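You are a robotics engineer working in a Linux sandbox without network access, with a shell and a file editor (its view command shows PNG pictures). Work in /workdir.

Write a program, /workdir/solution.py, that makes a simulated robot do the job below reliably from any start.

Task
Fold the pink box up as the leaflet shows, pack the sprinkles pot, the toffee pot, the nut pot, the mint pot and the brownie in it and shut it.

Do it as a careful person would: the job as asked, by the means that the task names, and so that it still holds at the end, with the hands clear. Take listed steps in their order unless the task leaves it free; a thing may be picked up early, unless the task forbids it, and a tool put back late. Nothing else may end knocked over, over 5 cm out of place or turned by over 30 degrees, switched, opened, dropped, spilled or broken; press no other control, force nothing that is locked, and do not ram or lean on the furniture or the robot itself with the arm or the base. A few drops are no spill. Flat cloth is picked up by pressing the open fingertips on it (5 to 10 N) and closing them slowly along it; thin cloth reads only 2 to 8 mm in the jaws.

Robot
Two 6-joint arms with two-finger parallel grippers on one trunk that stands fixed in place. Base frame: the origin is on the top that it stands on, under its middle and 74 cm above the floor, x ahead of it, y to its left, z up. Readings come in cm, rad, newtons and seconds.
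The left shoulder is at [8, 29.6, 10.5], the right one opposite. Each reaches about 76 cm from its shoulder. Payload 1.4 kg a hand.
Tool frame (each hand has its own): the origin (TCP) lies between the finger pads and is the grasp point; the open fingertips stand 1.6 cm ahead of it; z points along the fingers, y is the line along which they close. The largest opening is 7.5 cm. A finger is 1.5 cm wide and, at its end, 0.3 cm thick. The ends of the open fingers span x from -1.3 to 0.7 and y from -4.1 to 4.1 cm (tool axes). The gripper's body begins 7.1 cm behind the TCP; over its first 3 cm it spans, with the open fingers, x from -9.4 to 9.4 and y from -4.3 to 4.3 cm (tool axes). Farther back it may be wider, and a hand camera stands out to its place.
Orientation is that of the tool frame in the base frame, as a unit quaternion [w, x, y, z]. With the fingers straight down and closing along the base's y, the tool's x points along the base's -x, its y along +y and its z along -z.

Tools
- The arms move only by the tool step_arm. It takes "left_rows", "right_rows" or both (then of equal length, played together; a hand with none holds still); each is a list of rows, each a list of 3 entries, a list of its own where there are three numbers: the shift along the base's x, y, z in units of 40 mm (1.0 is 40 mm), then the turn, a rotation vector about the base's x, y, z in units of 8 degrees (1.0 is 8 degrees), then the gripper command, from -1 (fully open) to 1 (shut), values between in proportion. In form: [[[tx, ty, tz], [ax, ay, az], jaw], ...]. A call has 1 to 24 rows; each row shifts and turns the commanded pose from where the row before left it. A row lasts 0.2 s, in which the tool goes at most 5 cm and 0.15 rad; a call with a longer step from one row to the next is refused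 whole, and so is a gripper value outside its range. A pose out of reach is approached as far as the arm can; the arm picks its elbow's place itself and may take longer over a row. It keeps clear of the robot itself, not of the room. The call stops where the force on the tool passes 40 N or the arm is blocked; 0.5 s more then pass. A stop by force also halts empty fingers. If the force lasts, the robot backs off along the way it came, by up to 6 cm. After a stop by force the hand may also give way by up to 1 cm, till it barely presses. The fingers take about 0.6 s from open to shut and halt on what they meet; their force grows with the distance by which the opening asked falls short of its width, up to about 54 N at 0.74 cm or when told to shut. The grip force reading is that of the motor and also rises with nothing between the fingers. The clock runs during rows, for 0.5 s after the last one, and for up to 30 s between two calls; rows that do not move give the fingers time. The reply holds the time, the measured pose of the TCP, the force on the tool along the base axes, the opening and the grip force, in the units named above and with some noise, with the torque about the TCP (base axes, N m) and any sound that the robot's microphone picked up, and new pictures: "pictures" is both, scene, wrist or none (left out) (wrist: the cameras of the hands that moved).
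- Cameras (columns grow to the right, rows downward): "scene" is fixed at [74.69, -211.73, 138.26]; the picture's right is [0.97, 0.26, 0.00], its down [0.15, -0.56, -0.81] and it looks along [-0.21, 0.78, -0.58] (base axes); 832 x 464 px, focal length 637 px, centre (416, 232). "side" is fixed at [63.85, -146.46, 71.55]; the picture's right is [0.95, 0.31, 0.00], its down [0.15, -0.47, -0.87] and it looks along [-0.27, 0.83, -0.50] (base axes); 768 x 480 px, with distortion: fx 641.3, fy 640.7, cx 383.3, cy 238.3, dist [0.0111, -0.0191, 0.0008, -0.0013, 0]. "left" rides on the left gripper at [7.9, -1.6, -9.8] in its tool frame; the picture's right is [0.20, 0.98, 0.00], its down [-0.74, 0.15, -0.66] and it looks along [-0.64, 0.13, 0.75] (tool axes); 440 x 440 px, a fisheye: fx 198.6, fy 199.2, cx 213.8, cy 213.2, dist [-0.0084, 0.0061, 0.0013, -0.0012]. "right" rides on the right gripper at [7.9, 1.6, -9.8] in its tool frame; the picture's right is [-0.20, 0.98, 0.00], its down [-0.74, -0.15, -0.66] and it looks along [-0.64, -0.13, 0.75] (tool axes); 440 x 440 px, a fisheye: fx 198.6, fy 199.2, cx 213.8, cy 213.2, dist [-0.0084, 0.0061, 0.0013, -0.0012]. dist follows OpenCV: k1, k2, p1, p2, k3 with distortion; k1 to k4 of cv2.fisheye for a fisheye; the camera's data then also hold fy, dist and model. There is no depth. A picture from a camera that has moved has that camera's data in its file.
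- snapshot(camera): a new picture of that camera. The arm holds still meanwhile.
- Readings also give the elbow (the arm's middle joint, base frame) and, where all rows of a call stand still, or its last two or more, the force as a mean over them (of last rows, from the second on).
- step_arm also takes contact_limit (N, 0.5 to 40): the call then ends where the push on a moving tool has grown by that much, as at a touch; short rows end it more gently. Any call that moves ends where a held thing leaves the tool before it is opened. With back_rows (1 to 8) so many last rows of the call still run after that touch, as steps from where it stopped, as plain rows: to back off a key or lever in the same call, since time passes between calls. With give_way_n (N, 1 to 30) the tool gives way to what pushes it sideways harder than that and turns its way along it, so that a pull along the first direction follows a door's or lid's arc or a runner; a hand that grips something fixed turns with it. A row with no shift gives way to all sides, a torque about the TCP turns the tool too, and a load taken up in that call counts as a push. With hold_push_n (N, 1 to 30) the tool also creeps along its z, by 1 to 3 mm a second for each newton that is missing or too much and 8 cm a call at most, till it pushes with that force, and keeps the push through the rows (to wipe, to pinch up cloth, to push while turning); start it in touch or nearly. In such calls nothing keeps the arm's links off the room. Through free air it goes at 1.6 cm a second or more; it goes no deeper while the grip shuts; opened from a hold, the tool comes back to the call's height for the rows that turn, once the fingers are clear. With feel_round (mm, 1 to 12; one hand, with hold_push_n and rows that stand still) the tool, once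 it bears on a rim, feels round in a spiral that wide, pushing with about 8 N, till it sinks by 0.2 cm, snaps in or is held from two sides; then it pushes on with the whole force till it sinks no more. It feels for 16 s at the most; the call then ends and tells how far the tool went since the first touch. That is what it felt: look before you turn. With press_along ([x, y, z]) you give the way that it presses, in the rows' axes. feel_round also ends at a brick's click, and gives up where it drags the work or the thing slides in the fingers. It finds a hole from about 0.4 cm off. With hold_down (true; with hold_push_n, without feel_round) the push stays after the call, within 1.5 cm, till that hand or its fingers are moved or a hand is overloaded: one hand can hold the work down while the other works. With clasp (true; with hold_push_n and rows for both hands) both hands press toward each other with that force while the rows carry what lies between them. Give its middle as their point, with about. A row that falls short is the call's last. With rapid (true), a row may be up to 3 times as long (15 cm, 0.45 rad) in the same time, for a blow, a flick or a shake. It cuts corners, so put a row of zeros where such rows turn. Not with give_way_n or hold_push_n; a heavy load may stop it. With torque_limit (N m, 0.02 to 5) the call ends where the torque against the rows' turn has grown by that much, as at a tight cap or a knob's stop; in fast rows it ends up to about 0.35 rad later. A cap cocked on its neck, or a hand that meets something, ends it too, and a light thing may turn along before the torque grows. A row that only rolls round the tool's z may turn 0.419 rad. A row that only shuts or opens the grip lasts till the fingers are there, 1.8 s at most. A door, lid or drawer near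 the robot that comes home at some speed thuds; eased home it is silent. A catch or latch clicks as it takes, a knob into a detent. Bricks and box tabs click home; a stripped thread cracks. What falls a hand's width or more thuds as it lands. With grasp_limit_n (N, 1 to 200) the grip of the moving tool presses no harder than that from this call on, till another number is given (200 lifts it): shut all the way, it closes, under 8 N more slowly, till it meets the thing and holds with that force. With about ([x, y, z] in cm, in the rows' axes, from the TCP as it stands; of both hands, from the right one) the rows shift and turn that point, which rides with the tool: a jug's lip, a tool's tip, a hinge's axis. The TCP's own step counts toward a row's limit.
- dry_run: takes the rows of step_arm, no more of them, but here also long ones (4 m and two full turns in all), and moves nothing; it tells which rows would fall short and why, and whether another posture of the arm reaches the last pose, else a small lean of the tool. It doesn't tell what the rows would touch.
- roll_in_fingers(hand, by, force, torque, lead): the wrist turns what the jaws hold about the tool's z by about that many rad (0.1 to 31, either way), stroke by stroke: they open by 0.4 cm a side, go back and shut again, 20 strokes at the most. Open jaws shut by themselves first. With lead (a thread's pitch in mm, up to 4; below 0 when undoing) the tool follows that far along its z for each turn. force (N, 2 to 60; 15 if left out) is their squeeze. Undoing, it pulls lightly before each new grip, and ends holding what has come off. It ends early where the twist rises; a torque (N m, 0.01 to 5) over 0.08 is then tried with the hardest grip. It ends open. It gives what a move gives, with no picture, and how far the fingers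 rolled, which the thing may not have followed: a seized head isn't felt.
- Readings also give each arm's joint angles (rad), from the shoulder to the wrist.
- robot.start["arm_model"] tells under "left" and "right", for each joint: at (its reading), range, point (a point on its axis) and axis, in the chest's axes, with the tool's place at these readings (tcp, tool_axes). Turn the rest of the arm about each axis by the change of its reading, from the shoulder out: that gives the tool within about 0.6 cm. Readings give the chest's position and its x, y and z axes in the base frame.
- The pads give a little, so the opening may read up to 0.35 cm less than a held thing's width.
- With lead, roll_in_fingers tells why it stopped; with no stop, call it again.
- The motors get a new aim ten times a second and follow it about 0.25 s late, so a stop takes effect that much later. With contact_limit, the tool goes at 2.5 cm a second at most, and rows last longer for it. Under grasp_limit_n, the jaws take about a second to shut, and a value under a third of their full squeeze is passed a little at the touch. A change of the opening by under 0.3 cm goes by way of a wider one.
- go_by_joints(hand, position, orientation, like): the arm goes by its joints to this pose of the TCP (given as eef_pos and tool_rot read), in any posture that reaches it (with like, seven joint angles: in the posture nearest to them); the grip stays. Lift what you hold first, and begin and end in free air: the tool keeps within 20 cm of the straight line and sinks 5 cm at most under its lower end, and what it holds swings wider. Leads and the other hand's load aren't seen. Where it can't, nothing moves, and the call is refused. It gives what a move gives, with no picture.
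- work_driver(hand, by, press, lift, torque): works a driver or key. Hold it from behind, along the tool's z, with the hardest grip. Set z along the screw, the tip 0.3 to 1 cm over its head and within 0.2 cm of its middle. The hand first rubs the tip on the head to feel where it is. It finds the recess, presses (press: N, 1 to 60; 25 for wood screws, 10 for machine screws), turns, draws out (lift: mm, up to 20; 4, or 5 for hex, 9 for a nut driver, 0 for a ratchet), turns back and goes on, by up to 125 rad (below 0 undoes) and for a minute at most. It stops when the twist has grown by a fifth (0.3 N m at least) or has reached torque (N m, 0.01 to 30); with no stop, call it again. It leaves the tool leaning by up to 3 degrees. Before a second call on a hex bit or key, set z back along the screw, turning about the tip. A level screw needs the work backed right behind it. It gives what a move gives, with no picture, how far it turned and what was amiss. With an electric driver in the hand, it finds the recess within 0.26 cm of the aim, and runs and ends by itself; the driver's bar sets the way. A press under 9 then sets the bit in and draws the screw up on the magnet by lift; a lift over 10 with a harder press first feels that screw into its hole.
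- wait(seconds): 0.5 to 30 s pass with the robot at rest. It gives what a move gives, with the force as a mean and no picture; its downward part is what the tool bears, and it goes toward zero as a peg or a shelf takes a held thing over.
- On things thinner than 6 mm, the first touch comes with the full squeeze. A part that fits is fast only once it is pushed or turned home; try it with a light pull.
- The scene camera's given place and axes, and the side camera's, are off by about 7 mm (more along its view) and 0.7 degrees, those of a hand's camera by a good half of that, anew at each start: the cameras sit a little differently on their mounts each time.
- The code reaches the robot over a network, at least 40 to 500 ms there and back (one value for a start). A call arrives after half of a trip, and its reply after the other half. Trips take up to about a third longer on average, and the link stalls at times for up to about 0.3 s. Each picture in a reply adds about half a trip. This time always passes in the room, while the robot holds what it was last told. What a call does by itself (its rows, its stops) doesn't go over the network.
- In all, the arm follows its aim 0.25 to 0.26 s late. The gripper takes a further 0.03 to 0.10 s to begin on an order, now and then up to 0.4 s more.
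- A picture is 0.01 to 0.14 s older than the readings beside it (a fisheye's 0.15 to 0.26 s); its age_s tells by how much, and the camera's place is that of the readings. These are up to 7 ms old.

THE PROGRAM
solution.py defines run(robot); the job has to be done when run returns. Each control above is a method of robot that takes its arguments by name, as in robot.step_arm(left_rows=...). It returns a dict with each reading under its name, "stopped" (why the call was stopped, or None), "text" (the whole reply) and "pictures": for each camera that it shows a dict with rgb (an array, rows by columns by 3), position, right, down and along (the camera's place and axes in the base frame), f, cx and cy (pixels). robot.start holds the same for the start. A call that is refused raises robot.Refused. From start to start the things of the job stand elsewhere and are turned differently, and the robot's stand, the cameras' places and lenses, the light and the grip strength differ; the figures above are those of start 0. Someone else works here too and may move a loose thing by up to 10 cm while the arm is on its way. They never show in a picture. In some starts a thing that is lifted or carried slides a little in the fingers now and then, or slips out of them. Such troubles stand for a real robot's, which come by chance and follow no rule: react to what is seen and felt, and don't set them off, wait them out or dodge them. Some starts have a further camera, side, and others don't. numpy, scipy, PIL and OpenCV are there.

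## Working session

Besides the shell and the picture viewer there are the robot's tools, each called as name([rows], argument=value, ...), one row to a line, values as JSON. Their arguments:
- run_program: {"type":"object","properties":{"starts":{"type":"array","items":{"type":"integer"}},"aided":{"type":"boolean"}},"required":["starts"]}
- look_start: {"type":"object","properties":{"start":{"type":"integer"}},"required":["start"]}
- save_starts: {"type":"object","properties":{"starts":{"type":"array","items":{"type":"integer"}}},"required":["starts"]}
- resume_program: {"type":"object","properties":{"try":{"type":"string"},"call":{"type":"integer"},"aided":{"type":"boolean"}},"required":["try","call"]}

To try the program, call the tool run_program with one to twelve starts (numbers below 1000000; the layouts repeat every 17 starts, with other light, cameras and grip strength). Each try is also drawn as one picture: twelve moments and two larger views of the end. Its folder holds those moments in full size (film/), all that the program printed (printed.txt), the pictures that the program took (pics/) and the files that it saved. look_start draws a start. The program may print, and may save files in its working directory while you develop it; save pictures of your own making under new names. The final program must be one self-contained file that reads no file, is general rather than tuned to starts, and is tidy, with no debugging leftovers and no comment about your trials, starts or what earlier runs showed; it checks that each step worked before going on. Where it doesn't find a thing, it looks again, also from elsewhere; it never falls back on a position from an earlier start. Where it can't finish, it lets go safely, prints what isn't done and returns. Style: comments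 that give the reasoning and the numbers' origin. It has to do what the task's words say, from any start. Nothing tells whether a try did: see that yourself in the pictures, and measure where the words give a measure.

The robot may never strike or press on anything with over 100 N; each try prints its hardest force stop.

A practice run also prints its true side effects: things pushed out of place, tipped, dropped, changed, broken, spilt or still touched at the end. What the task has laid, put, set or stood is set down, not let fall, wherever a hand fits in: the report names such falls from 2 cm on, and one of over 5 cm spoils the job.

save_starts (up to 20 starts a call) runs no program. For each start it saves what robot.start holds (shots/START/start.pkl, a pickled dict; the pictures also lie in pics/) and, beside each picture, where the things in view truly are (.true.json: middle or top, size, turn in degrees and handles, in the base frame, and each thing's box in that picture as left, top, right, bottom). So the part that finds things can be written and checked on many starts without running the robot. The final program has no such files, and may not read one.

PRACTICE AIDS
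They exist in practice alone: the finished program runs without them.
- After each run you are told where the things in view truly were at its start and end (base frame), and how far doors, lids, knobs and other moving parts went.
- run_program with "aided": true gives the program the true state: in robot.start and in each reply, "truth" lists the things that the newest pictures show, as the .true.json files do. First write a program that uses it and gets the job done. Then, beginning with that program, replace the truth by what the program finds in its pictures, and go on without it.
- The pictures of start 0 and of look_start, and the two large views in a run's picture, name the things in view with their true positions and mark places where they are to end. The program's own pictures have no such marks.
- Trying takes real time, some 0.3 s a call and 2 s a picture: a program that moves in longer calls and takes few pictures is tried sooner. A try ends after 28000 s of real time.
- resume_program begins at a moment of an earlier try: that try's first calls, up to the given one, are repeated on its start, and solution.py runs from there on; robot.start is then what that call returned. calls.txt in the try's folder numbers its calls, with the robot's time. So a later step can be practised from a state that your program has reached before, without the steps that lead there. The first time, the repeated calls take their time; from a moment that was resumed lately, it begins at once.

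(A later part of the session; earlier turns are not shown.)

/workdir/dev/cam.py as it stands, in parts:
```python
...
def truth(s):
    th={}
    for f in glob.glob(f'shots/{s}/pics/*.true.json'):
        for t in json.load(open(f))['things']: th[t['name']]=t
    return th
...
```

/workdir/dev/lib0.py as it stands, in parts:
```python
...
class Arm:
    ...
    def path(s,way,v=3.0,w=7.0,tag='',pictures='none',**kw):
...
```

```bash
cd /workdir && cat src/00_head.py src/10_vision.py
```

```text
import math

import cv2
import numpy as np
from scipy.spatial.transform import Rotation

X, Y, Z = np.eye(3)


class GiveUp(Exception):
    """A step cannot be done; the text says which."""


def unit(v):
    v = np.asarray(v, float)
    return v / np.linalg.norm(v)


def exp(v):
    """Rotation matrix of a rotation vector in radians."""
    return cv2.Rodrigues(np.asarray(v, float))[0]


def log(R):
    return Rotation.from_matrix(R).as_rotvec()


def rot(axis, degrees):
    return exp(unit(axis) * math.radians(degrees))


def frame(z, x):
    """Tool axes with the fingers along z and the camera as near to x as can be."""
    z = unit(z)
    x = unit(x - z * (x @ z))
    return np.stack([x, np.cross(z, x), z], 1)


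def heading(degrees):
    return np.array([math.cos(math.radians(degrees)), math.sin(math.radians(degrees)), 0.0])


def bearing(v):
    return math.degrees(math.atan2(v[1], v[0]))


def wrap(degrees, period=360):
    return (degrees + period / 2) % period - period / 2


# ---------------------------------------------------------------- the arm's geometry
# Lengths and ranges are those of robot.start["arm_model"] for the right arm.
# The left arm is its mirror image and is worked in a mirrored world.
SHOULDER = np.array([6.0, -30.0, 10.5])
UPPER_ARM, FOREARM, FOREARM_BEND, WRIST_LINK = 26.4, 25.224, 0.2402, 7.4
WRIST_TO_TCP = np.array([4.4, 0.0, 16.62])
JOINT_LOW = np.array([-2.583, -1.536, FOREARM_BEND, -1.536, 0.035, -2.059])
JOINT_HIGH = np.array([3.019, 2.059, 3.054, 1.536, 3.107, 2.059])


def joints(p, R):
    """Joint angles for a tool pose, with each joint's axis and a point on it."""
    wrist = p - R @ WRIST_TO_TCP
    w = wrist - SHOULDER
    q1 = math.atan2(w[1], w[0])
    out, side = np.array([math.cos(q1), math.sin(q1), 0]), np.array([-math.sin(q1), math.cos(q1), 0])
    z = R[:, 2]
    pitch = math.atan2(z @ out, z[2]) % (2 * math.pi)
    link = math.sin(pitch) * out + math.cos(pitch) * Z
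    u, v = (w - WRIST_LINK * link) @ out - 2, (w - WRIST_LINK * link)[2]
    cos_elbow = (u * u + v * v - UPPER_ARM ** 2 - FOREARM ** 2) / (2 * UPPER_ARM * FOREARM)
    elbow = math.acos(min(1, max(-1, cos_elbow)))
    q2 = math.atan2(u, v) - math.atan2(FOREARM * math.sin(elbow), UPPER_ARM + FOREARM * math.cos(elbow))
    q3 = elbow + FOREARM_BEND
    x0 = math.cos(pitch) * out - math.sin(pitch) * Z
    y0 = np.cross(z, x0)
    q = np.array([q1, q2, q3, pitch - q2 - q3, math.acos(min(1, max(-1, z @ side))),
                  math.atan2(R[:, 0] @ y0, R[:, 0] @ x0)])
    p2 = SHOULDER + 2 * out
    p3 = p2 + UPPER_ARM * (math.sin(q2) * out + math.cos(q2) * Z)
    return q, np.array([Z, side, side, side, x0, z]), np.array([SHOULDER, p2, p3, wrist - WRIST_LINK * link, wrist, wrist])


def margin(p, R):
    """How far (rad) the nearest joint is from its stop."""
    q = joints(p, R)[0]
    return min((q - JOINT_LOW).min(), (JOINT_HIGH - q).min())

# ---------------------------------------------------------------- cameras
class Camera:
    """A picture with its lens; R (columns: right, down, along) and p place it."""
    def __init__(s, pic):
        s.rgb = pic['rgb']; s.pic = pic
        s.p = np.array(pic['position'], float)
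        u, _, vt = np.linalg.svd(np.stack([pic['right'], pic['down'], pic['along']], 1).astype(float))
        s.R = u @ vt
        s.f = np.array([pic['f'], pic.get('fy', pic['f'])]); s.c = np.array([pic['cx'], pic['cy']])
        s.model = pic.get('model'); s.k = pic.get('dist')
    def lens(s, Q):
        x, y, z = Q[..., 0], Q[..., 1], Q[..., 2]
        if s.model == 'fisheye':
            r = np.hypot(x, y) + 1e-9; t = np.arctan2(r, z); k = s.k; t2 = np.minimum(t * t, 2.0)
            g = t * (1 + t2 * (k[0] + t2 * (k[1] + t2 * (k[2] + t2 * k[3])))) / r
            a, b = x * g, y * g
        else:
            z = np.maximum(z, 1e-3); a, b = x / z, y / z
            if s.model == 'radial':
                k1, k2, p1, p2, k3 = s.k; r2 = np.minimum(a * a + b * b, 1.5); g = 1 + r2 * (k1 + r2 * (k2 + r2 * k3))
                a, b = a * g + 2 * p1 * a * b + p2 * (r2 + 2 * a * a), b * g + p1 * (r2 + 2 * b * b) + 2 * p2 * a * b
        return np.stack([a, b], -1) * s.f + s.c
    def project(s, P): return s.lens((np.asarray(P, float) - s.p) @ s.R)
    def local_rays(s, uv):
        want = (np.asarray(uv, float) - s.c) / s.f; ab = want.copy()
        for _ in range(6):
            if s.model == 'fisheye':
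                t = np.linalg.norm(ab, axis=-1, keepdims=True) + 1e-9
                Q = np.concatenate([ab / t * np.sin(t), np.cos(t)], -1)
            else:
                Q = np.concatenate([ab, np.ones_like(ab[..., :1])], -1)
            ab += want - (s.lens(Q) - s.c) / s.f
        return Q / np.linalg.norm(Q, axis=-1, keepdims=True)
    def rays(s, uv): return s.local_rays(uv) @ s.R.T
    def on_plane(s, uv, z):
        d = s.rays(uv); return s.p + d * ((z - s.p[2]) / d[..., 2:3])
def sample(img, uv):
    uv = np.asarray(uv, np.float32); sh = uv.shape[:-1]; uv = uv.reshape(-1, 2)
    n = len(uv); pad = -n % 256
    m = np.vstack([uv, np.zeros((pad, 2), np.float32)]).reshape(-1, 256, 2)
    out = cv2.remap(img, m[..., 0], m[..., 1], cv2.INTER_LINEAR, borderMode=cv2.BORDER_REPLICATE)
    return out.reshape(n + pad, -1)[:n].reshape(sh + img.shape[2:])
# ---------------------------------------------------------------- the blank
# Box frame: origin on the table under the middle of the base, +y toward the lid, z up.
CARD = 0.3
def make_panels():
    """name -> (parent, point on the crease, direction from the crease to the free edge, outline)."""
    def both(half): return half + [(-x, y) for x, y in half[::-1]]
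    P = {'base': (None, None, None, both([(8.65, -9.15), (8.65, 9.15)])),
         'front': ('base', (0, -9.15), (0, -1), both([(8.65, -14.27), (8.65, -9.15)])),
         'top': ('front', (0, -14.27), (0, -1), both([(8.3, -14.94), (8.35, -14.27)])),
         'inner': ('top', (0, -14.94), (0, -1), both([(3.05, -19.8), (3.1, -20.1), (6.3, -20.1), (6.35, -19.8), (8.05, -19.8), (8.3, -14.94)])),
         'back': ('base', (0, 9.15), (0, 1), both([(8.65, 9.15), (8.65, 14.28)])),
         'lid': ('back', (0, 14.28), (0, 1), both([(8.25, 14.28), (8.25, 31.6)])),
         'flap': ('lid', (0, 31.6), (0, 1), both([(7.75, 31.6), (7.0, 35.8)]))}
    for s, n in ((-1, 'L'), (1, 'R')):
        def m(points): return [(s * x, y) for x, y in points]
        P['side' + n] = ('base', (s * 8.65, 0), (s, 0), m([(8.65, -8.8), (13.8, -8.8), (13.8, 8.8), (8.65, 8.8)]))
        for e, w in ((-1, 'earF'), (1, 'earB')):
            P[w + n] = ('side' + n, (0, e * 8.8), (0, e), m([(9.05, e * 8.8), (13.6, e * 8.8), (13.6, e * 12.75), (12.65, e * 14.72), (9.05, e * 14.72)]))
        P['wing' + n] = ('lid', (s * 8.25, 0), (s, 0), m([(8.25, 14.85), (9.0, 15.0), (10.0, 15.65), (10.8, 16.5), (11.8, 18.0), (12.6, 19.6), (12.6, 29.3), (8.25, 31.0)]))
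    return P
PANELS = make_panels()
NAMES = list(PANELS)
SLOTS = [[(s * 2.92, -8.73), (s * 6.53, -8.73), (s * 6.53, -8.28), (s * 2.92, -8.28)] for s in (-1, 1)]
GRID, CORNER = 20, np.array([-15.0, -21.0])
def make_map():
    ids = np.full((58 * GRID, 30 * GRID), -1, np.int16)
    for i, poly in [(i, PANELS[n][3]) for i, n in enumerate(NAMES)] + [(-1, q) for q in SLOTS]:
        cv2.fillPoly(ids, [np.round((np.array(poly) - CORNER) * GRID).astype(np.int32)], i)
    return ids
ID_MAP = make_map()
def panel_at(xy):
    ij = np.round(np.clip((np.asarray(xy) - CORNER) * GRID, 0, np.array(ID_MAP.shape[::-1]) - 1)).astype(int)
    return ID_MAP[ij[..., 1], ij[..., 0]]
def make_edges(step=0.45):
    """Points along every outline: panel, place, outward normal, kind (0 cut, 1 crease, 2 slit)."""
    out = []
    for i, poly, hole in [(i, PANELS[n][3], False) for i, n in enumerate(NAMES)] + [(0, q, True) for q in SLOTS]:
        poly = np.array(poly, float); nxt = np.roll(poly, -1, 0)
        turn = np.sign(np.sum(poly[:, 0] * nxt[:, 1] - poly[:, 1] * nxt[:, 0])) * (-1 if hole else 1)
        for a, b in zip(poly, nxt):
            L = np.linalg.norm(b - a)
            if L < 0.4: continue
            n = turn * np.array([b[1] - a[1], a[0] - b[0]]) / L; k = max(1, int(L / step))
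            for t in (np.arange(k) + 0.5) / k:
                q = a + (b - a) * t; j = panel_at(q + 0.1 * n)
                if j >= 0:
                    if PANELS[NAMES[j]][0] == NAMES[i] and 'top' not in (NAMES[i], NAMES[j]): out.append([i, *q, *n, 1])
                else: out.append([i, *q, *n, 0])
    out = np.array(out)
    return out[:, 0].astype(int), out[:, 1:3], out[:, 3:5], out[:, 5].astype(int)
E_PANEL, E_XY, E_NORMAL, E_KIND = make_edges()
def axis_of(name):
    _, at, out, _ = PANELS[name]
    return np.array([*at, CARD / 2]), np.array([out[1], -out[0], 0.0])
def placements(angles):
    """Rotation and shift of each panel (flat place -> box frame) for these crease angles in degrees."""
    Rs, ts = [np.eye(3)], [np.zeros(3)]
    for name in NAMES[1:]:
        k = NAMES.index(PANELS[name][0]); at, ax = axis_of(name); H = rot(ax, angles.get(name, 0.0))
        Rs.append(Rs[k] @ H); ts.append(Rs[k] @ (at - H @ at) + ts[k])
    return np.array(Rs), np.array(ts)
def first_hit(Rs, ts, eye, d):
    """Distance along the rays d to the nearest card face, and its panel (-1: none)."""
    o = np.einsum('kji,kj->ki', Rs, eye - ts); dl = np.einsum('kji,nj->kni', Rs, d)
    dz = np.where(np.abs(dl[..., 2]) < 1e-6, 1e-6, dl[..., 2]); best = np.full(dz.shape, np.inf)
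    for face in (0.0, CARD / 2, CARD):
        t = (face - o[:, 2:3]) / dz
        hit = (t > 0) & (panel_at(o[:, None, :2] + t[..., None] * dl[..., :2]) == np.arange(len(Rs))[:, None])
        best = np.where(hit, np.minimum(best, t), best)
    t = best.min(0)
    return t, np.where(np.isfinite(t), best.argmin(0), -1)
def descendants(name):
    out = [name]
    for n in NAMES:
        if PANELS[n][0] in out: out.append(n)
    return [NAMES.index(n) for n in out]
class View(Camera):
    def __init__(s, pic):
        super().__init__(pic)
        im = s.rgb.astype(np.float32); h, w = im.shape[:2]
        s.light = cv2.GaussianBlur(im.mean(2), (0, 0), 0.7)
        s.pink = cv2.GaussianBlur(im[..., 0] + im[..., 2] - 2 * im[..., 1], (0, 0), 0.8)
        s.open = np.zeros((h, w), np.uint8)
        if s.model == 'fisheye': cv2.circle(s.open, tuple(np.round(s.c).astype(int)), 214, 1, -1)
        else: s.open[:] = 1
        s.open[:2] = s.open[-2:] = 0; s.open[:, :2] = s.open[:, -2:] = 0
        s.open = s.open.astype(np.float32)
    def block(s, polygons):
        for poly in polygons: cv2.fillPoly(s.open, [np.round(poly).astype(np.int32)], 0)
def edge_points(view, R, p, angles):
    """The model's edges as the camera (R, p in the box frame) would see them."""
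    Rs, ts = placements(angles); Rk, tk = Rs[E_PANEL], ts[E_PANEL]
    eye = np.einsum('nji,nj->ni', Rk, p - tk); above = eye[:, 2] > CARD / 2
    # Where the cut face itself shows, the outline is that of the far side of the card.
    facing = (np.sum((eye[:, :2] - E_XY) * E_NORMAL, 1) > 0) & (E_KIND == 0)
    flat = np.column_stack([E_XY, np.where(above ^ facing, CARD, 0.0)])
    P = np.einsum('nij,nj->ni', Rk, flat) + tk
    along = np.einsum('nij,nj->ni', Rk[:, :, :2], E_NORMAL[:, ::-1] * [-1, 1])
    mid = np.einsum('nij,nj->ni', Rk, np.column_stack([E_XY - 0.3 * E_NORMAL, np.full(len(P), CARD / 2)])) + tk
    uv = view.lens((P - p) @ R); tang = view.lens((P + 0.1 * along - p) @ R) - uv
    size = np.linalg.norm(tang, axis=1) + 1e-9
    n = tang[:, ::-1] * [-1, 1] / size[:, None]
    n *= np.where(np.sum(n * (view.lens((mid - p) @ R) - uv), 1) > 0, -1, 1)[:, None]
    dist = np.linalg.norm(P - p, axis=1)
    seen = (sample(view.open, uv) > 0.99) & (((P - p) @ R)[:, 2] > 0.2 * dist) & (size > 0.12)
    k = np.flatnonzero(seen)
    near, who = first_hit(Rs, ts, p, view.local_rays(uv[k] - 1.0 * n[k]) @ R.T)
    far, behind = first_hit(Rs, ts, p, view.local_rays(uv[k] + 1.5 * n[k]) @ R.T)
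    ok = (who == E_PANEL[k]) & ((E_KIND[k] == 1) | (far > dist[k] + 0.2))
    k, behind = k[ok], behind[ok]
    return dict(k=k, P=P[k], uv=uv[k], n=n[k], behind=behind, Rs=Rs, ts=ts, dist=dist[k])
def search(view, e, reach, fine):
    """Offset along each normal to the best edge in the picture, and its weight."""
    step = 0.5 if reach < 6 else 1.0; s = np.arange(-reach - 3, reach + 3 + 1e-6, step); m = int(round(3 / step))
    uv = e['uv'][:, None] + s[None, :, None] * e['n'][:, None]
    pink, light, free = sample(view.pink, uv), sample(view.light, uv), sample(view.open, uv)
    def at(a, d): d = int(round(d / step)); return a[:, m + d:a.shape[1] - m + d]
    free = np.minimum(at(free, -2), at(free, 2)) > 0.99
    inside = at(light, -2) + 8
    kind = E_KIND[e['k']]; cut = (kind == 0) & (e['behind'] < 0)
    score = np.zeros_like(inside)
    score[cut] = ((at(pink, -1) - at(pink, 1)) / np.maximum(at(pink, -3), 15) * (at(pink, -2) / inside > 0.18) * (at(pink, 3) < 0.7 * at(pink, -3)))[cut] / 0.5
    if fine:
        both = (at(pink, -2) / inside > 0.18) & (at(pink, 2) / (at(light, 2) + 8) > 0.18)
        crease = kind == 1; over = (kind == 0) & ~cut
        score[crease] = ((at(light, -3) + at(light, 3) - 2 * at(light, 0)) / inside * both)[crease] / 0.12
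        score[over] = (np.abs(at(light, -1) - at(light, 1)) / inside * both)[over] / 0.08
    score *= free; off = s[m:len(s) - m]
    i = np.argmax(np.minimum(score, 1.5) * (1 - 0.3 * (off / reach) ** 2) + 0.01 * score, 1); row = np.arange(len(i))
    i = np.clip(i, 1, len(off) - 2)
    for _ in range(3): i = np.clip(i + (score[row, i + 1] > score[row, i]) - (score[row, i - 1] > score[row, i]), 1, len(off) - 2)
    a, b, c = score[row, i - 1], score[row, i], score[row, i + 1]
    good = (b > 0.4) & (b >= a) & (b >= c)
    return off[i] + step * 0.5 * (a - c) / np.minimum(a - 2 * b + c, -1e-6) * good, np.where(good, np.minimum(b, 1), 0) * np.where(cut, 1, 0.6)
def fit_card(view, R, p, cov, angles, free, reaches):
    """Camera pose in the box frame and the free crease angles (name -> spread) that lay the model on the picture."""
    angles = dict(angles); names = list(free); x = np.zeros(6 + len(names))
    prior = np.diag([0.0] * 6 + [math.radians(free[n]) ** -2 for n in names]); prior[:6, :6] = np.linalg.inv(cov)
    for reach in reaches:
        e = edge_points(view, R, p, angles)
        if len(e['k']) < 8: return None
        d, w = search(view, e, reach, reach < 6)
        Q = (e['P'] - p) @ R
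        G = np.stack([np.sum((view.lens(Q + 0.01 * a) - e['uv']) * e['n'], 1) / 0.01 for a in np.eye(3)], 1) @ R.T
        cols = [np.cross(G, e['P'] - p), -G]
        for n in names:
            k = NAMES.index(n); at, ax = axis_of(n)
            move = np.cross(e['Rs'][k] @ ax, e['P'] - e['Rs'][k] @ at - e['ts'][k])
            cols.append((np.sum(G * move, 1) * np.isin(E_PANEL[e['k']], descendants(n)))[:, None])
        J = np.hstack(cols); dx = np.zeros(len(x)); noise = max(reach / 8, 0.5)
        for wide in (6, 3, 2, 1.5, 1.2, 1.2):
            W = w / (1 + ((d - J @ dx) / (noise * wide)) ** 2) ** 2 / (2 * noise) ** 2
            A = J.T @ (J * W[:, None]) + prior
            dx = np.linalg.solve(A, J.T @ (W * d) - prior @ x)
        x += dx; R = exp(dx[:3]) @ R; p = p + dx[3:6]
        for n, a in zip(names, dx[6:]): angles[n] = angles.get(n, 0.0) + math.degrees(a)
    res = d - J @ dx; hit = (w > 0) & (np.abs(res) < 1.2)
    return dict(R=R, p=p, angles=angles, e=e, res=res, hit=hit, w=w, cov=np.linalg.inv(A), J=J, x=x)
def hand_outline(opening, view, tool_R, tool_p, grow=0.45):
    """Picture polygons that the hand itself covers."""
    out = []
    def px(P): return view.project(np.array(P, float) @ tool_R.T + tool_p)
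    for s in (-1, 1):
        h = opening / 2; pts = []
        for z, x0, x1, t in ((1.6 + grow, -1.3, 0.7, 0.3), (-1, -2.8, 1.0, 1.2), (-4, -5, 1.4, 2.2), (-7, -6, 1.8, 3.2)):
            pts += [(x, s * y, z) for x in (x0 - grow, x1 + grow) for y in (h - grow, h + t + grow)]
        out.append(cv2.convexHull(px(pts).astype(np.float32))[:, 0])
    out.append(np.array([(110, 285), (335, 275), (335, 350), (300, 440), (170, 440), (110, 345)]) - [214, 213] + view.c)
    return out
APEX = np.array([0.6, 0.15, 1.6])
def find_apex(view, guess):
    """The topmost point of the dark finger near this pixel, or None if the ground behind it is dark too."""
    k = 4; us, vs = np.meshgrid(np.arange(-22, 22, 1 / k), np.arange(-18, 26, 1 / k))
    patch = sample(view.light, np.stack([us, vs], -1) + guess)
    dark = np.percentile(patch[-10 * k:], 12); bright = np.percentile(patch[:8 * k], 40)
    if bright < 1.7 * dark + 10: return None
    n, label, stats, _ = cv2.connectedComponentsWithStats((patch < 0.6 * dark + 0.4 * bright).astype(np.uint8))
    if n < 2: return None
    rows, cols = np.nonzero(label == 1 + np.argmax(stats[1:, 4]))
    top = rows < rows.min() + 2 * k
    if rows.min() == 0 or np.ptp(cols[top]) > 7 * k or np.ptp(cols[rows < rows.min() + 8 * k]) > 13 * k: return None
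    return guess + [us[0, 0] + cols[top].mean() / k, vs[0, 0] + rows.min() / k]
```

```bash
cd /workdir && cat src/20_hand.py dev/hooks.py dev/common.py dev/e3.py dev/e4.py
```

```text
# ---------------------------------------------------------------- one hand
TIP = 1.6
MIRROR = np.diag([1.0, -1.0, 1.0])
# State of the calibration: 6 joint offsets, 3 sags, camera mount (3 turns, 3 shifts), box x, y, yaw.
JOINTS, SAG, TURN, SHIFT, BOX = slice(0, 6), slice(6, 9), slice(9, 12), slice(12, 15), slice(15, 18)


class Hand:
    """Moves one arm in true coordinates, and learns from the box how these differ from the readings."""
    def __init__(s, robot, name):
        s.robot, s.name = robot, name
        s.M = MIRROR if name == 'left' else np.eye(3)
        s.x = np.zeros(18); s.x[SAG] = np.radians([0.14, 0.27, 0.55])
        s.P = np.diag(np.r_[np.radians([1.0, 2, 2, 2.5, 2.5, 3]), np.radians([0.06, 0.12, 0.3]), np.radians([0.5] * 3), [0.4] * 3, 2, 2, 0.1] ** 2)
        s.angles = {}
        s.read(robot.start); s.sync(); s.gap = s.opening; s.limit = None

    def read(s, reply):
        s.reply = reply; w, *v = reply[s.name + '_tool_rot']
        s.read_p = s.M @ np.array(reply[s.name + '_eef_pos'], float)
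        s.read_R = s.M @ Rotation.from_quat([*v, w]).as_matrix() @ s.M
        s.force = s.M @ np.array(reply[s.name + '_wrist_force'], float)
        s.opening = reply[s.name + '_opening']

    def picture(s, pic):
        if s.name == 'right': return pic
        pic = dict(pic, rgb=np.ascontiguousarray(pic['rgb'][:, ::-1]), cx=pic['rgb'].shape[1] - 1 - pic['cx'])
        for key, sign in (('position', 1), ('right', -1), ('down', 1), ('along', 1)): pic[key] = sign * MIRROR @ pic[key]
        if pic.get('model') == 'radial': pic['dist'] = np.array(pic['dist']) * [1, 1, 1, -1, 1]
        return pic

    @staticmethod
    def levers(p, R):
        _, axes, at = joints(p, R)
        masses = ((1.2, (at[1] + at[2]) / 2, 1), (1.0, (at[2] + at[3]) / 2, 2), (0.6, at[4], 3), (0.9, p - 12 * R[:, 2], 3))
        out = np.cross(axes[1], Z)
        return axes, at, np.array([sum(0.0981 * m * ((c - at[j]) @ out) for m, c, last in masses if j <= last) for j in (1, 2, 3)])

    def bent(s, p, R, sign):
        """Reading -> truth (sign 1), truth -> reading (sign -1)."""
        axes, at, torque = s.levers(p, R); d = s.x[JOINTS].copy(); d[1:4] += s.x[SAG] * torque
        for j in range(5, -1, -1):
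            H = exp(sign * d[j] * axes[j]); p, R = at[j] + H @ (p - at[j]), H @ R
        return p, R

    def pose(s): return s.bent(s.read_p, s.read_R, 1)

    def sync(s):
        s.cmd = s.read_p, s.read_R

    def aim(s): return s.bent(*s.cmd, 1)

    def move(s, way, speed=3.0, turn=7.0, rest=0, picture=False, **options):
        """Through the poses (place, axes, gap; None: as before) at cm and degrees a row. Returns why it stopped."""
        p0, R0 = s.aim(); g0 = s.gap; steps = []
        for p, R, g in way:
            p, R, g = (p0 if p is None else p), (R0 if R is None else R), (g0 if g is None else g)
            r = log(R @ R0.T); n = max(1, math.ceil(max(np.linalg.norm(p - p0) / speed, math.degrees(np.linalg.norm(r)) / turn) - 1e-6))
            steps += [(*s.bent(p0 + (p - p0) * t, exp(r * t) @ R0, -1), g0 + (g - g0) * t) for t in np.arange(1, n + 1) / n]
            p0, R0, g0 = p, R, g
        steps += [steps[-1] if steps else (*s.cmd, s.gap)] * rest
        CHECK(s, steps)
        while steps:
            part, steps, rows = steps[:24], steps[24:], []
            for p, R, g in part:
                turned = log(s.M @ R @ s.cmd[1].T @ s.M)
                rows.append([(s.M @ (p - s.cmd[0]) / 4).tolist(), (np.degrees(turned) / 8).tolist(), float(np.clip(1 - g / 3.75, -1, 1))])
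                s.cmd, s.gap = (p, R), g
            s.read(s.robot.step_arm(**{s.name + '_rows': rows}, pictures='wrist' if picture and not steps else 'none', **options))
            if s.reply['stopped']:
                s.sync(); break
        if way: SHOW(s)
        return s.reply['stopped']

    def go(s, p=None, R=None, gap=None, **options): return s.move([(p, R, gap)], **options)

    def trim(s, p, R, **options):
        """In free air: take out what the joints' friction left of the way."""
        s.sync()
        return s.go(p, R, rest=1, **options)

    # ---- the box frame
    def box(s): return np.array([*s.x[BOX][:2], 0.0]), rot(Z, math.degrees(s.x[BOX][2]))

    def at(s, *q):
        c, B = s.box(); return c + B @ np.array(q, float).ravel()

    def dir(s, *v): return s.box()[1] @ np.array(v, float).ravel()

    def loosen(s, cm, degrees):
        s.P[BOX, BOX] += np.diag([cm, cm, math.radians(degrees)]) ** 2

    # ---- seeing
    def view(s, fresh=True):
        if fresh: s.move([], rest=1, picture=True)
        pic = s.picture(s.reply['pictures'][s.name]); told = Camera(pic)
        v = View(pic); v.opening = s.opening; v.read_pose = s.read_p, s.read_R
        v.mount = s.read_R.T @ (told.p - s.read_p), s.read_R.T @ told.R
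        s.place(v)
        v.block(hand_outline(s.opening, v, v.tool_R, v.tool_p))
        return v

    def place(s, v):
        v.tool_p, v.tool_R = s.bent(*v.read_pose, 1)
        v.p, v.R = v.tool_p + v.tool_R @ (v.mount[0] + s.x[SHIFT]), v.tool_R @ exp(s.x[TURN]) @ v.mount[1]

    def learn_mount(s, views):
        """The fingertips' place in the picture tells how the camera sits on its mount."""
        for side in (-1, 1):
            for _ in range(2):
                found = []
                for v in views:
                    tip = APEX * [1, side, 1] + [0, side * v.opening / 2, 0]
                    def pixel(x): return v.lens((tip - v.mount[0] - x[SHIFT]) @ exp(x[TURN]) @ v.mount[1])
                    a = find_apex(v, pixel(s.x))
                    if a is not None: found.append(a - pixel(s.x))
            if not found: continue
            H = np.stack([(pixel(s.x + 1e-4 * e) - pixel(s.x)) / 1e-4 for e in np.eye(18)], 1)
            K = s.P @ H.T @ np.linalg.inv(H @ s.P @ H.T + 0.7 ** 2 * np.eye(2))
            s.x = s.x + K @ np.median(found, 0); s.P = s.P - K @ H @ s.P

    def fit(s, v, free=None, learn=True, slack=(0.06, 0.2), reaches=None):
        """Lay the box on this picture; with learn, the box stands on the table and the hand is free."""
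        s.place(v); c, B = s.box(); axes, at, torque = s.levers(v.tool_p, v.tool_R)
        H = np.zeros((6, 18)); H[:, JOINTS] = np.vstack([axes.T, np.cross(axes, v.p - at).T])
        H[:, SAG] = H[:, 1:4] * torque; H[:3, TURN] = H[3:, SHIFT] = v.tool_R
        H[3:5, 15:17] = -np.eye(2); H[:, 17] = -np.r_[Z, np.cross(Z, v.p - c)]
        H = np.vstack([B.T @ H[:3], B.T @ H[3:]])
        # What the model leaves out acts mostly as play in the wrist.
        play = H[:, 3:6] * math.radians(slack[1])
        C = H @ s.P @ H.T + play @ play.T + np.diag([math.radians(0.1) ** 2] * 3 + [slack[0] ** 2] * 3)
        f = fit_card(v, B.T @ v.R, B.T @ (v.p - c), C, s.angles, free or {}, reaches or (30, 22, 14, 8, 5, 3, 2.5))
        if f is None: return None
        f['tool_R'] = f['R'] @ v.R.T @ v.tool_R; f['tool_p'] = f['p'] + f['R'] @ v.R.T @ (v.tool_p - v.p)
        f['share'] = f['hit'].mean()
        if learn:
            K = s.P @ H.T @ np.linalg.inv(C)
            s.x = s.x + K @ f['x'][:6]; s.P = s.P - K @ (C - f['cov'][:6, :6]) @ K.T; s.P = (s.P + s.P.T) / 2
            s.angles = f['angles']
        FIT(s, v, f, free)
        return f

# ======== development hooks
import pickle, sys, os, time
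np.set_printoptions(precision=2,suppress=True,linewidth=200)
class Counted:
    def __init__(s,robot,n=0): s.robot=robot; s.n=n; s.start=robot.start; s.Refused=robot.Refused; s.truth={}; s.note(robot.start)
    def note(s,r):
        s.fresh=[t['name'] for t in r.get('truth') or []]
        for t in r.get('truth') or []: s.truth[t['name']]=t
    def __getattr__(s,k):
        f=getattr(s.robot,k)
        def g(**kw):
            s.n+=1; r=f(**kw); s.note(r); return r
        return g
def where():
    f=sys._getframe(2)
    while f.f_code.co_name in ('move','go','trim','fit','look','travel'): f=f.f_back
    return f'{f.f_code.co_name}:{f.f_lineno}'
def CHECK(h,steps):
    m=[margin(p,R) for p,R,g in steps]
    if m and min(m)<0.02: i=int(np.argmin(m)); print('   !! margin',round(min(m),2),'row',i,'of',len(m),where(),joints(*steps[i][:2])[0])
LOG=[]
def SHOW(h):
    LOG.append((h.cmd,h.read_p,h.read_R,h.force,h.M[1,1]*h.M@np.array(h.reply[h.name+'_torque']),h.reply['stopped']))
    if type(h.robot.robot).__name__!='Mock': pickle.dump(LOG,open('moves.pkl','wb'))
    r=h.reply; p,R=h.pose(); a,A=h.aim(); c,B=h.box()
    extra=[l[:150] for l in r['text'].split('\n') if l and not l.startswith(('left_','right_','chest','clock','stop','picture')) and 'allow a turn' not in l]
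    print(f"#{h.robot.n} {where():18s} t={r['clock']:.0f} box{B.T@(p-c)} err{B.T@(p-a)} r{np.degrees(B.T@log(R@A.T)).round(1)} F{(B.T@h.force).round(0)} o={h.opening}/{h.gap:.2f} g={r[h.name+'_grip_force']} {(r['stopped'] or '')[:110]}",extra or '')
SHORT={'left side':'sideL','right side':'sideR','left front ear':'earFL','right front ear':'earFR','left back ear':'earBL','right back ear':'earBR','front wall':'front','wall top':'top','inner wall':'inner','back wall':'back','lid':'lid','lid flap':'flap','left lid wing':'wingL','right lid wing':'wingR'}
def TRUTH(h):
    out=[]
    for n in h.robot.fresh:
        t=h.robot.truth[n]
        if 'moves' in t and abs(t['now'])>0.4: out.append(f"{SHORT.get(n[9:],n)}={t['now']:.1f}")
        elif n=='pink box': out.append(f"BOX {t['centre']} {t['yaw']} tilt {t['tilt']}")
    return ', '.join(out)
def draw_fit(view,f,k=2):
    im=cv2.resize(view.rgb[...,::-1],None,fx=k,fy=k,interpolation=cv2.INTER_CUBIC).copy()
    if f:
        e=edge_points(view,f['R'],f['p'],f['angles']); hit=set(f['e']['k'][f['hit']])
        for uv,i in zip(e['uv'],e['k']):
            cv2.circle(im,tuple(np.round((uv+.5)*k*16-8).astype(int)),14,(0,255,0) if i in hit else (0,0,255),-1,cv2.LINE_AA,4)
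    return im
def FIT(h,v,f,free):
    sd=np.degrees(np.sqrt(np.diag(f['cov'])))[6:]
    print(f"#{h.robot.n}    fit {f['hit'].sum()}/{len(f['hit'])} d{np.degrees(f['x'][:3]).round(1)}{f['x'][3:6]} tcp{f['tool_p']} box{h.x[BOX][:2]} {math.degrees(h.x[17]):.1f}",' '.join(f"{n}={f['angles'][n]:.1f}~{s:.1f}" for n,s in zip(free or {},sd)),'| T:',TRUTH(h))
    if type(h.robot.robot).__name__!='Mock': cv2.imwrite(f'fit{h.robot.n:03d}.jpg',draw_fit(v,f,1.5))
def SAVE(h,tag,**more):
    d={k:v for k,v in h.__dict__.items() if k not in('robot','reply')}
    if type(h.robot.robot).__name__!='Mock': pickle.dump((h.robot.n,d,more),open(f'state_{tag}.pkl','wb'))
    print(f'=== saved {tag} at call {h.robot.n}')
def LOAD(robot,path):
    n,d,more=pickle.loads(bytes.fromhex(STATES[path])); h=Hand(Counted(robot,n),d['name']); h.__dict__.update(d); return h
def BEGIN(robot):
    robot=Counted(robot); t=robot.truth['pink box']; h=Hand(robot,'right' if t['centre'][1]<0 else 'left')
    m=h.M[1,1]; h.x[BOX]=t['centre'][0],m*t['centre'][1],math.radians(t['yaw'] if m>0 else 180-t['yaw']); return h
def PEEK(h,cam='side'):
    r=h.robot.snapshot(camera=cam); print(f'#{h.robot.n}    peek',TRUTH(h))
def down(h,pitch=0,lean=0,roll=0):
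    """fingers down, camera toward the lid; pitch: tips away from the lid; lean: tips toward box +x"""
    return rot(h.dir(0,-1,0),lean)@rot(h.dir(-1,0,0),pitch)@frame(-Z,h.dir(Y))@rot(Z,roll)
def calibrate(h):
    views=[]
    for x,y,z,pi,le,ro in [(0,0,12,5,0,0),(0,-12,8,20,0,0),(6,0,6,10,25,0),(0,-8,7,5,0,70),(-8,-2,5,25,-25,0),(0,-8,6,10,0,-60),(0,4,5,-10,0,0),(0,-4,18,30,0,0)]:
        h.go(h.at(x,y,z),down(h,pi,le,ro),rest=0)
        v=h.view(); views.append(v)
        if len(views)==1: h.learn_mount(views)
        h.fit(v)
    h.learn_mount(views)
REACH=1.7
class Crease:
    """o: point on the table under the crease; u: outward; cam: side of the camera"""
    def __init__(s,o,u,cam,pitch=0):
        s.o,s.u,s.cam,s.pitch=o,u,cam,pitch; s.axis=np.cross(u,Z)
    def R(s,lean): return rot(s.axis,lean)@rot(np.cross(Z,s.cam),s.pitch)@frame(-Z,s.cam)
    def pose(s,u,z,lean,gap,finger=-1):
        """the tip of the inner (-1) or outer (1) finger has its inner face at u and its lowest point at z"""
        R=s.R(lean); y=rot(s.axis,lean)@s.u
        tip=s.o+u*s.u+Z*(z+0.45*abs(R[2,0])+max(0,-0.3*finger*y[2]))
        return tip-finger*gap/2*y-REACH*R[:,2],R,gap
def tips(h,f):
    R=f['tool_R']; print('        tips',*[f['tool_p']+R@[0,sg*h.opening/2,1.7] for sg in (-1,1)],'lean',round(math.degrees(math.asin(R[2,1])),1))
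def pinch(h,c,r,to=45,a0=1.7,press=0.8,grip=22,pre=0.8,every=2,step=4):
    g=min(7.5,r+a0+0.6)
    P=c.pose(-a0,0.3+1.0,-4,g); h.go(P[0]+3*Z,P[1],g); h.go(*P,speed=1.5); h.trim(*P[:2]); h.fit(h.view())
    h.go(*c.pose(-a0,0.3-press+0.1,-4,g),speed=0.5)
    h.go(*c.pose(-a0,0.3-press+0.1,-4,r+a0)[:2],r+a0-0.7,grasp_limit_n=grip,rest=2)
    way=[]
    for th in np.arange(step,to+1,step):
        a=np.interp(th,[0,20],[a0,0.1])
        d=np.array([r*math.cos(math.radians(th))+a,r*math.sin(math.radians(th))-0.3]); g=np.linalg.norm(d)
        way.append((*c.pose(-a-pre*min(1,th/8),0.3-press,bearing(d),g)[:2],g-np.interp(th,[0,20],[0.7,1.2])))
    for k in range(0,len(way),every):
        h.move(way[k:k+every],turn=2,picture=True); h.angles[c.name]=step*(k+every); f=h.fit(h.view(False),{c.name:20},learn=False,slack=(0.5,2)); tips(h,f)
    h.go(None,None,min(7.5,g+1.0),rest=2,grasp_limit_n=200); h.go(h.aim()[0]+1.5*Z)
def run(robot):
    h=LOAD(robot,'016_start3/state_cal.pkl')
    c=Crease(h.at(8.65,-2,0),h.dir(X),h.dir(Y),20); c.name='sideR'
    pinch(h,c,5.15,to=48)
    h.go(h.at(6,-2,7),down(h,10)); h.loosen(.5,2); h.angles['sideR']=25; h.fit(h.view(),{'sideR':15})
    SAVE(h,'a')
def run(robot):
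    h=LOAD(robot,'016_start3/state_cal.pkl')
    for y,pi in ((0,0),(-6,20)):
        R=down(h,pi); p=h.at(0,y,0.3+.45*math.sin(math.radians(pi)))-REACH*R[:,2]
        h.go(p+2*Z,R,0); h.go(p-0.8*Z,speed=0.6)
        for d in ((.5,0),(1,0),(1.5,0),(2,0),(0,0),(-1,0),(-2,0),(0,0),(0,1),(0,2),(0,3),(0,0),(0,-1),(0,-2),(0,0)):
            h.go(p-0.8*Z+h.dir(*d,0),speed=1,rest=1)
        h.go(None,R@rot(Z,8),rest=1);h.go(None,R@rot(Z,-8),rest=1)
        h.go(p+2*Z,R,0)
```

View /workdir/start0/pics/000_side.png

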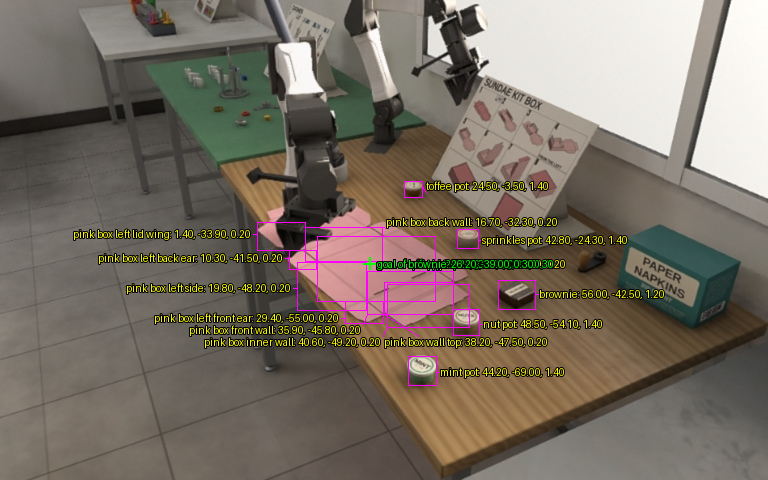

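```bash
cd /workdir && cat runs/016_start3/printed.txt | cut -c1-230 | tail -40; ls runs/016_start3 shots/3 shots/3/pics; cat dev/mock.py dev/cam.py
```

```text
#1 calibrate:516      t=2 box[-0.06  0.39 12.03] err[-0.06  0.38  0.03] r[ 0.4 -0.4  2.1] F[ 1.  2. -2.] o=7.5/7.50 g=0.0  
#2    fit 329/362 d[-3.7 -2.1 -1.8][-0.11 -0.08  0.49] tcp[-0.02 -0.39 13.  ] box[ 28.55 -39.18] 66.4  | T: BOX [28.0, -39.6, 0.2] 65.0 tilt 0
#3 calibrate:516      t=5 box[  0.08 -11.39   7.97] err[ 0.08  0.62 -0.03] r[ 1.2 -0.4  0.4] F[-1.  3. -1.] o=7.5/7.50 g=0.0  
#4    fit 223/259 d[-0.1 -0.4 -0.2][0.19 0.05 0.1 ] tcp[  0.24 -11.66   8.11] box[ 28.47 -39.05] 65.5  | T: BOX [28.0, -39.6, 0.2] 65.0 tilt 0
#5 calibrate:516      t=8 box[ 5.61 -0.19  5.86] err[-0.39 -0.17 -0.15] r[-0.2  1.4  0.3] F[-0. -1.  0.] o=7.5/7.50 g=0.1  
#6    fit 229/261 d[0.2 0.2 0.2][-0.1   0.08 -0.  ] tcp[ 5.73 -0.03  5.92] box[ 28.55 -39.05] 65.2  | T: BOX [28.0, -39.6, 0.2] 65.0 tilt 0
#7 calibrate:516      t=11 box[ 0.11 -8.14  7.13] err[ 0.11 -0.12  0.13] r[-0.9 -0.5  1.8] F[ 2.  2. -1.] o=7.5/7.50 g=0.1  
#8    fit 380/404 d[-0.2 -0.1  0.2][-0.02  0.04 -0.03] tcp[ 0.05 -8.06  7.03] box[ 28.67 -39.12] 65.2  | T: BOX [28.0, -39.6, 0.2] 65.0 tilt 0
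#9 calibrate:516      t=16 box[-7.73 -1.56  4.74] err[ 0.27  0.46 -0.27] r[ 0.7 -1.3 -1.5] F[ 1. -2.  0.] o=7.5/7.50 g=0.0  
#10    fit 155/186 d[-0.2 -0.3 -0. ][ 0.14 -0.02 -0.15] tcp[-7.66 -1.94  4.75] box[ 28.53 -39.03] 65.2  | T: BOX [28.0, -39.6, 0.2] 65.0 tilt 0
#11 calibrate:516      t=19 box[-0.2  -8.1   6.08] err[-0.2  -0.09  0.08] r[-1.   0.3 -1.2] F[-0.  2. -1.] o=7.5/7.50 g=0.1  
#12    fit 236/271 d[-0.2  0.1 -0. ][ 0.03  0.13 -0.02] tcp[-0.15 -7.92  6.  ] box[ 28.68 -39.03] 65.1  | T: BOX [28.0, -39.6, 0.2] 65.0 tilt 0
#13 calibrate:516      t=23 box[-0.23  3.79  4.92] err[-0.23 -0.19 -0.08] r[-0.1  0.5  1.5] F[ 0. -2.  0.] o=7.5/7.50 g=0.0  
#14    fit 263/297 d[-0.  -0.1  0.1][ 0.02  0.01 -0.15] tcp[-0.15  3.86  4.78] box[ 28.78 -39.08] 65.2  | T: BOX [28.0, -39.6, 0.2] 65.0 tilt 0
#15 calibrate:516      t=26 box[ 0.   -3.65 17.69] err[ 0.    0.37 -0.31] r[ 1.5 -0.   0.4] F[-0.  0. -1.] o=7.5/7.50 g=0.0  
#16    fit 263/315 d[-0.1  0.  -0.1][ 0.   -0.08  0.04] tcp[-0.02 -3.88 17.88] box[ 28.82 -39.11] 65.1  | T: BOX [28.0, -39.6, 0.2] 65.0 tilt 0
=== saved cal at call 16
#17 pinch:534          t=29 box[10.86 -1.02  5.77] err[-0.06  0.42  0.1 ] r[0.9 0.1 1.5] F[-0. -0.  2.] o=7.5/7.35 g=0.1  
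#18 pinch:534          t=30 box[10.77 -1.06  2.73] err[-0.15  0.38  0.07] r[0.7 0.2 0.7] F[-1. -0.  1.] o=7.5/7.35 g=0.1  
#19 pinch:534          t=31 box[11.03 -1.53  2.55] err[ 0.11 -0.09 -0.12] r[-0.2 -0.2 -0.2] F[-1.  1.  1.] o=7.5/7.35 g=0.1  
#20    fit 224/256 d[-0.   0.2  0. ][0.16 0.04 0.  ] tcp[11.17 -1.51  2.56] box[ 29.02 -39.19] 65.3  | T: BOX [28.0, -39.6, 0.2] 65.0 tilt 0
#21 pinch:535          t=33 box[11.06 -1.36  1.89] err[ 0.16 -0.11  0.52] r[-0.4 -0.3 -0.2] F[-2.  4. 22.] o=7.46/7.35 g=0.2  
#22 pinch:536          t=35 box[10.89 -1.49  1.86] err[ 0.33 -0.24  0.48] r[-0.5 -0.9 -0.5] F[ 2.  4. 19.] o=6.1/5.85 g=11.3  
#23 pinch:542          t=37 box[10.49 -1.5   2.49] err[ 0.36 -0.26  0.39] r[-0.3 -0.7 -0.6] F[ 3.  3. 17.] o=5.95/5.76 g=9.3  
#23    fit 167/196 d[-0.4  0.4 -0.2][-0.08  0.1   0.06] tcp[10.33 -1.45  2.63] box[ 29.02 -39.19] 65.3 sideR=14.2~1.0 | T: BOX [28.1, -39.5, 0.2] 65.0 tilt 0, sideR=14.1
#24 pinch:542          t=39 box[ 9.99 -1.53  3.08] err[ 0.43 -0.29  0.39] r[-0.3 -1.2 -1.5] F[-1.  1. 13.] o=5.65/5.58 g=0.2  
#24    fit 182/193 d[-0.3  0.  -0.5][-0.16  0.08  0.04] tcp[ 9.72 -1.5   3.17] box[ 29.02 -39.19] 65.3 sideR=0.3~1.1 | T: BOX [28.2, -39.4, 0.2] 65.0 tilt 0
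#25 pinch:542          t=42 box[ 9.36 -1.63  3.47] err[ 0.52 -0.39  0.36] r[ 0.4 -1.7 -1.1] F[0. 1. 6.] o=5.33/5.33 g=0.1  
#25    fit 204/234 d[-0.3  0.1 -0.5][-0.25  0.11 -0.03] tcp[ 9.01 -1.57  3.48] box[ 29.02 -39.19] 65.3 sideR=-0.4~0.8 | T: BOX [28.2, -39.4, 0.2] 65.0 tilt 0
#26 pinch:543          t=43 box[ 9.81 -1.58  3.93] err[ 0.96 -0.33  0.81] r[ 0.3 -3.7 -0.6] F[ 0.  3. 12.] o=7.13/7.13 g=0.0  
#27 pinch:543          t=44 box[ 9.24 -1.85  4.61] err[ 0.4  -0.57 -0.03] r[-0.4 -1.2 -0.8] F[-0.  0. -2.] o=7.17/7.13 g=0.1  
#28 run:548            t=46 box[ 6.53 -2.71  6.87] err[ 0.52 -0.69 -0.14] r[-1.6 -1.9 -0.3] F[-1.  2. -1.] o=7.17/7.13 g=0.0  
#29    fit 224/286 d[ 0.   0.1 -0.5][-0.22  0.06  0.  ] tcp[ 5.85 -2.3   6.88] box[ 29.23 -39.  ] 65.7 sideR=21.6~11.8 | T: BOX [28.2, -39.5, 0.2] 65.0 tilt 0
=== saved a at call 29
runs/016_start3:
calls.txt
film
film.png
fit002.jpg
fit004.jpg
fit006.jpg
fit008.jpg
fit010.jpg
fit012.jpg
fit014.jpg
fit016.jpg
fit020.jpg
fit023.jpg
fit024.jpg
fit025.jpg
fit029.jpg
pics
printed.txt
solution.py
state_a.pkl
state_cal.pkl

shots/3:
pics
start.pkl

shots/3/pics:
000_left.json
000_left.png
000_left.true.json
000_right.json
000_right.png
000_right.true.json
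000_scene.json
000_scene.png
000_scene.true.json
000_side.json
000_side.png
000_side.true.json
import sys,copy; sys.path.insert(0,'dev'); sys.path.insert(0,'.')
import numpy as np, cam
from scipy.spatial.transform import Rotation as Rot
import io,contextlib,solution
class Mock:
    mock=1
    class Refused(Exception): pass
    def __init__(s,n,box=None):
        s.start=cam.start(n); s.start['truth']=list(cam.truth(n).values()); s.r=dict(s.start); s.r['text']=''; s.r['stopped']=None
        if box:
            for t in s.start['truth']:
                if t['name']=='pink box': t['centre']=[box[0],box[1],0.2]; t['yaw']=box[2]
    def step_arm(s,**kw):
        s.r=dict(s.r)
        for h in ('left','right'):
            for t,a,j in kw.get(h+'_rows') or []:
                assert np.linalg.norm(t)*4<=5 and np.linalg.norm(a)*8<=8.59,(t,a)
                s.r[h+'_eef_pos']=list(np.array(s.r[h+'_eef_pos'])+4*np.array(t))
                q=s.r[h+'_tool_rot']; q=(Rot.from_rotvec(np.radians(a)*8)*Rot.from_quat([q[1],q[2],q[3],q[0]])).as_quat()
                s.r[h+'_tool_rot']=[q[3],q[0],q[1],q[2]]; s.r[h+'_opening']=round((1-j)*3.75,2)
        return s.r
    def snapshot(s,**kw): return s.r
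    def wait(s,**kw): return s.r
def fit(s,v,free=None,**kw):
    p,R=s.pose(); c,B=s.box(); return dict(angles=dict(s.angles),tool_p=B.T@(p-c),tool_R=B.T@R,share=1,hit=np.ones(300,bool))
solution.Hand.fit=fit; solution.Hand.learn_mount=lambda s,v:None
L0=solution.LOAD
def LOAD(robot,path):
    h=L0(robot,path); r=robot.r; r[h.name+'_eef_pos']=list(h.M@h.cmd[0]); q=Rot.from_matrix(h.M@h.cmd[1]@h.M).as_quat(); r[h.name+'_tool_rot']=[q[3],*q[:3]]; return h
solution.LOAD=LOAD
f=io.StringIO()
try:
    with contextlib.redirect_stdout(f): solution.run(Mock(int(sys.argv[1]),list(map(float,sys.argv[2:])) or None))
finally:
    for l in f.getvalue().split('\n'):
        if '!!' in l: print(l)
print('mock done')
import numpy as np, json, glob, pickle, cv2
def project(cam, P):
    P=np.asarray(P,float)-np.asarray(cam['position'])
    x=P@np.asarray(cam['right']); y=P@np.asarray(cam['down']); z=P@np.asarray(cam['along'])
    fx=cam['f']; fy=cam.get('fy',fx); m=cam.get('model')
    if m=='fisheye':
        r=np.hypot(x,y)+1e-9; t=np.arctan2(r,z); k=cam['dist']
        td=t*(1+k[0]*t**2+k[1]*t**4+k[2]*t**6+k[3]*t**8); a=x/r*td; b=y/r*td
    else:
        z=np.maximum(z,1e-3); a=x/z; b=y/z
        if m=='radial':
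            k1,k2,p1,p2,k3=cam['dist']; r2=np.minimum(a*a+b*b,1.5); s=1+k1*r2+k2*r2**2+k3*r2**3
            a,b=a*s+2*p1*a*b+p2*(r2+2*a*a), b*s+p1*(r2+2*b*b)+2*p2*a*b
    return np.stack([cam['cx']+fx*a,cam['cy']+fy*b],-1)
def truth(s):
    th={}
    for f in glob.glob(f'shots/{s}/pics/*.true.json'):
        for t in json.load(open(f))['things']: th[t['name']]=t
    return th
def start(s): return pickle.load(open(f'shots/{s}/start.pkl','rb'))
def topview(cam,x0=-30,x1=90,y0=-90,y1=90,k=4,z=0):
    X,Y=np.meshgrid(np.arange(x1,x0,-1/k),np.arange(y1,y0,-1/k),indexing='ij')
    uv=project(cam,np.stack([X,Y,np.full_like(X,z)],-1)).astype(np.float32)
    return cv2.remap(cam['rgb'],uv[...,0],uv[...,1],cv2.INTER_LINEAR)
```

```bash
cd /workdir && python3 - <<'E'
import sys; sys.path.insert(0,'dev')
import cam, json
t=cam.truth(3)
for k,v in t.items(): print(k,{a:b for a,b in v.items() if a not in('name','box')})
E
```

```text
pink box {'centre': [28.0, -39.6, 0.2], 'size': [17.3, 18.3, 0.3], 'yaw': 65.0, 'tilt': 0, 'foot_top_z': [0.0, 0.3]}
sprinkles pot {'centre': [63.9, -45.2, 1.4], 'size': [4.6, 4.6, 2.7], 'yaw': -133.0, 'tilt': 0, 'foot_top_z': [0.0, 2.7]}
pink box inside {'top': [27.8, -39.6, 0.3], 'size': [14.6, 14.6], 'yaw': 65.0}
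toffee pot {'centre': [25.9, -4.9, 1.4], 'size': [4.6, 4.6, 2.7], 'yaw': -165.0, 'tilt': 0, 'foot_top_z': [0.0, 2.7]}
nut pot {'centre': [50.9, -29.2, 1.4], 'size': [4.6, 4.6, 2.7], 'yaw': 129.0, 'tilt': 0, 'foot_top_z': [0.0, 2.7]}
mint pot {'centre': [53.1, -51.7, 1.4], 'size': [4.6, 4.6, 2.7], 'yaw': 152.0, 'tilt': 0, 'foot_top_z': [0.0, 2.7]}
brownie {'centre': [54.9, -60.0, 1.2], 'size': [5.0, 5.0, 2.4], 'yaw': -46.0, 'tilt': 0, 'foot_top_z': [0.0, 2.4]}
pink box left side {'centre': [23.2, -49.8, 0.2], 'moves': 'turns', 'axis': [-0.9, 0.43, 0.0], 'pivot': [24.3, -47.5, 0.2], 'now': 0.0, 'shut_open': [90.0, 0.0]}
pink box left back ear {'centre': [12.6, -44.8, 0.2], 'handles': [[11.1, -42.9, 0.2]], 'moves': 'turns', 'axis': [0.43, 0.9, 0.0], 'pivot': [15.2, -46.1, 0.2], 'now': 0.0, 'shut_open': [90.0, 0.0]}
black shaft seal {'centre': [28.3, 15.6, 0.7], 'size': [4.2, 4.0, 1.4], 'yaw': -43.0, 'tilt': 0, 'foot_top_z': [0.0, 1.4]}
pink box left front ear {'centre': [33.8, -54.8, 0.2], 'handles': [[36.3, -54.8, 0.2]], 'moves': 'turns', 'axis': [-0.43, -0.9, 0.0], 'pivot': [31.1, -53.6, 0.2], 'now': -0.0, 'shut_open': [90.0, 0.0]}
pink box back wall {'centre': [17.4, -34.6, 0.2], 'moves': 'turns', 'axis': [0.43, 0.9, 0.0], 'pivot': [19.7, -35.7, 0.2], 'now': -0.0, 'shut_open': [90.0, 0.0]}
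pink box left lid wing {'centre': [2.6, -39.0, 0.2], 'handles': [[0.9, -39.8, 0.2]], 'moves': 'turns', 'axis': [-0.9, 0.43, 0.0], 'pivot': [3.7, -37.3, 0.2], 'now': 0.0, 'shut_open': [90.0, 0.0]}
pink box front wall {'centre': [38.6, -44.6, 0.2], 'moves': 'turns', 'axis': [-0.43, -0.9, 0.0], 'pivot': [36.3, -43.5, 0.2], 'now': -0.0, 'shut_open': [90.0, 0.0]}
pink box lid {'centre': [7.2, -29.9, 0.2], 'moves': 'turns', 'axis': [0.43, 0.9, 0.0], 'pivot': [15.1, -33.6, 0.2], 'now': 0.0, 'shut_open': [90.0, 0.0]}
pink box wall top {'centre': [41.2, -45.9, 0.2], 'moves': 'turns', 'axis': [-0.43, -0.9, 0.0], 'pivot': [40.9, -45.7, 0.2], 'now': -0.0, 'shut_open': [90.0, 0.0]}
```

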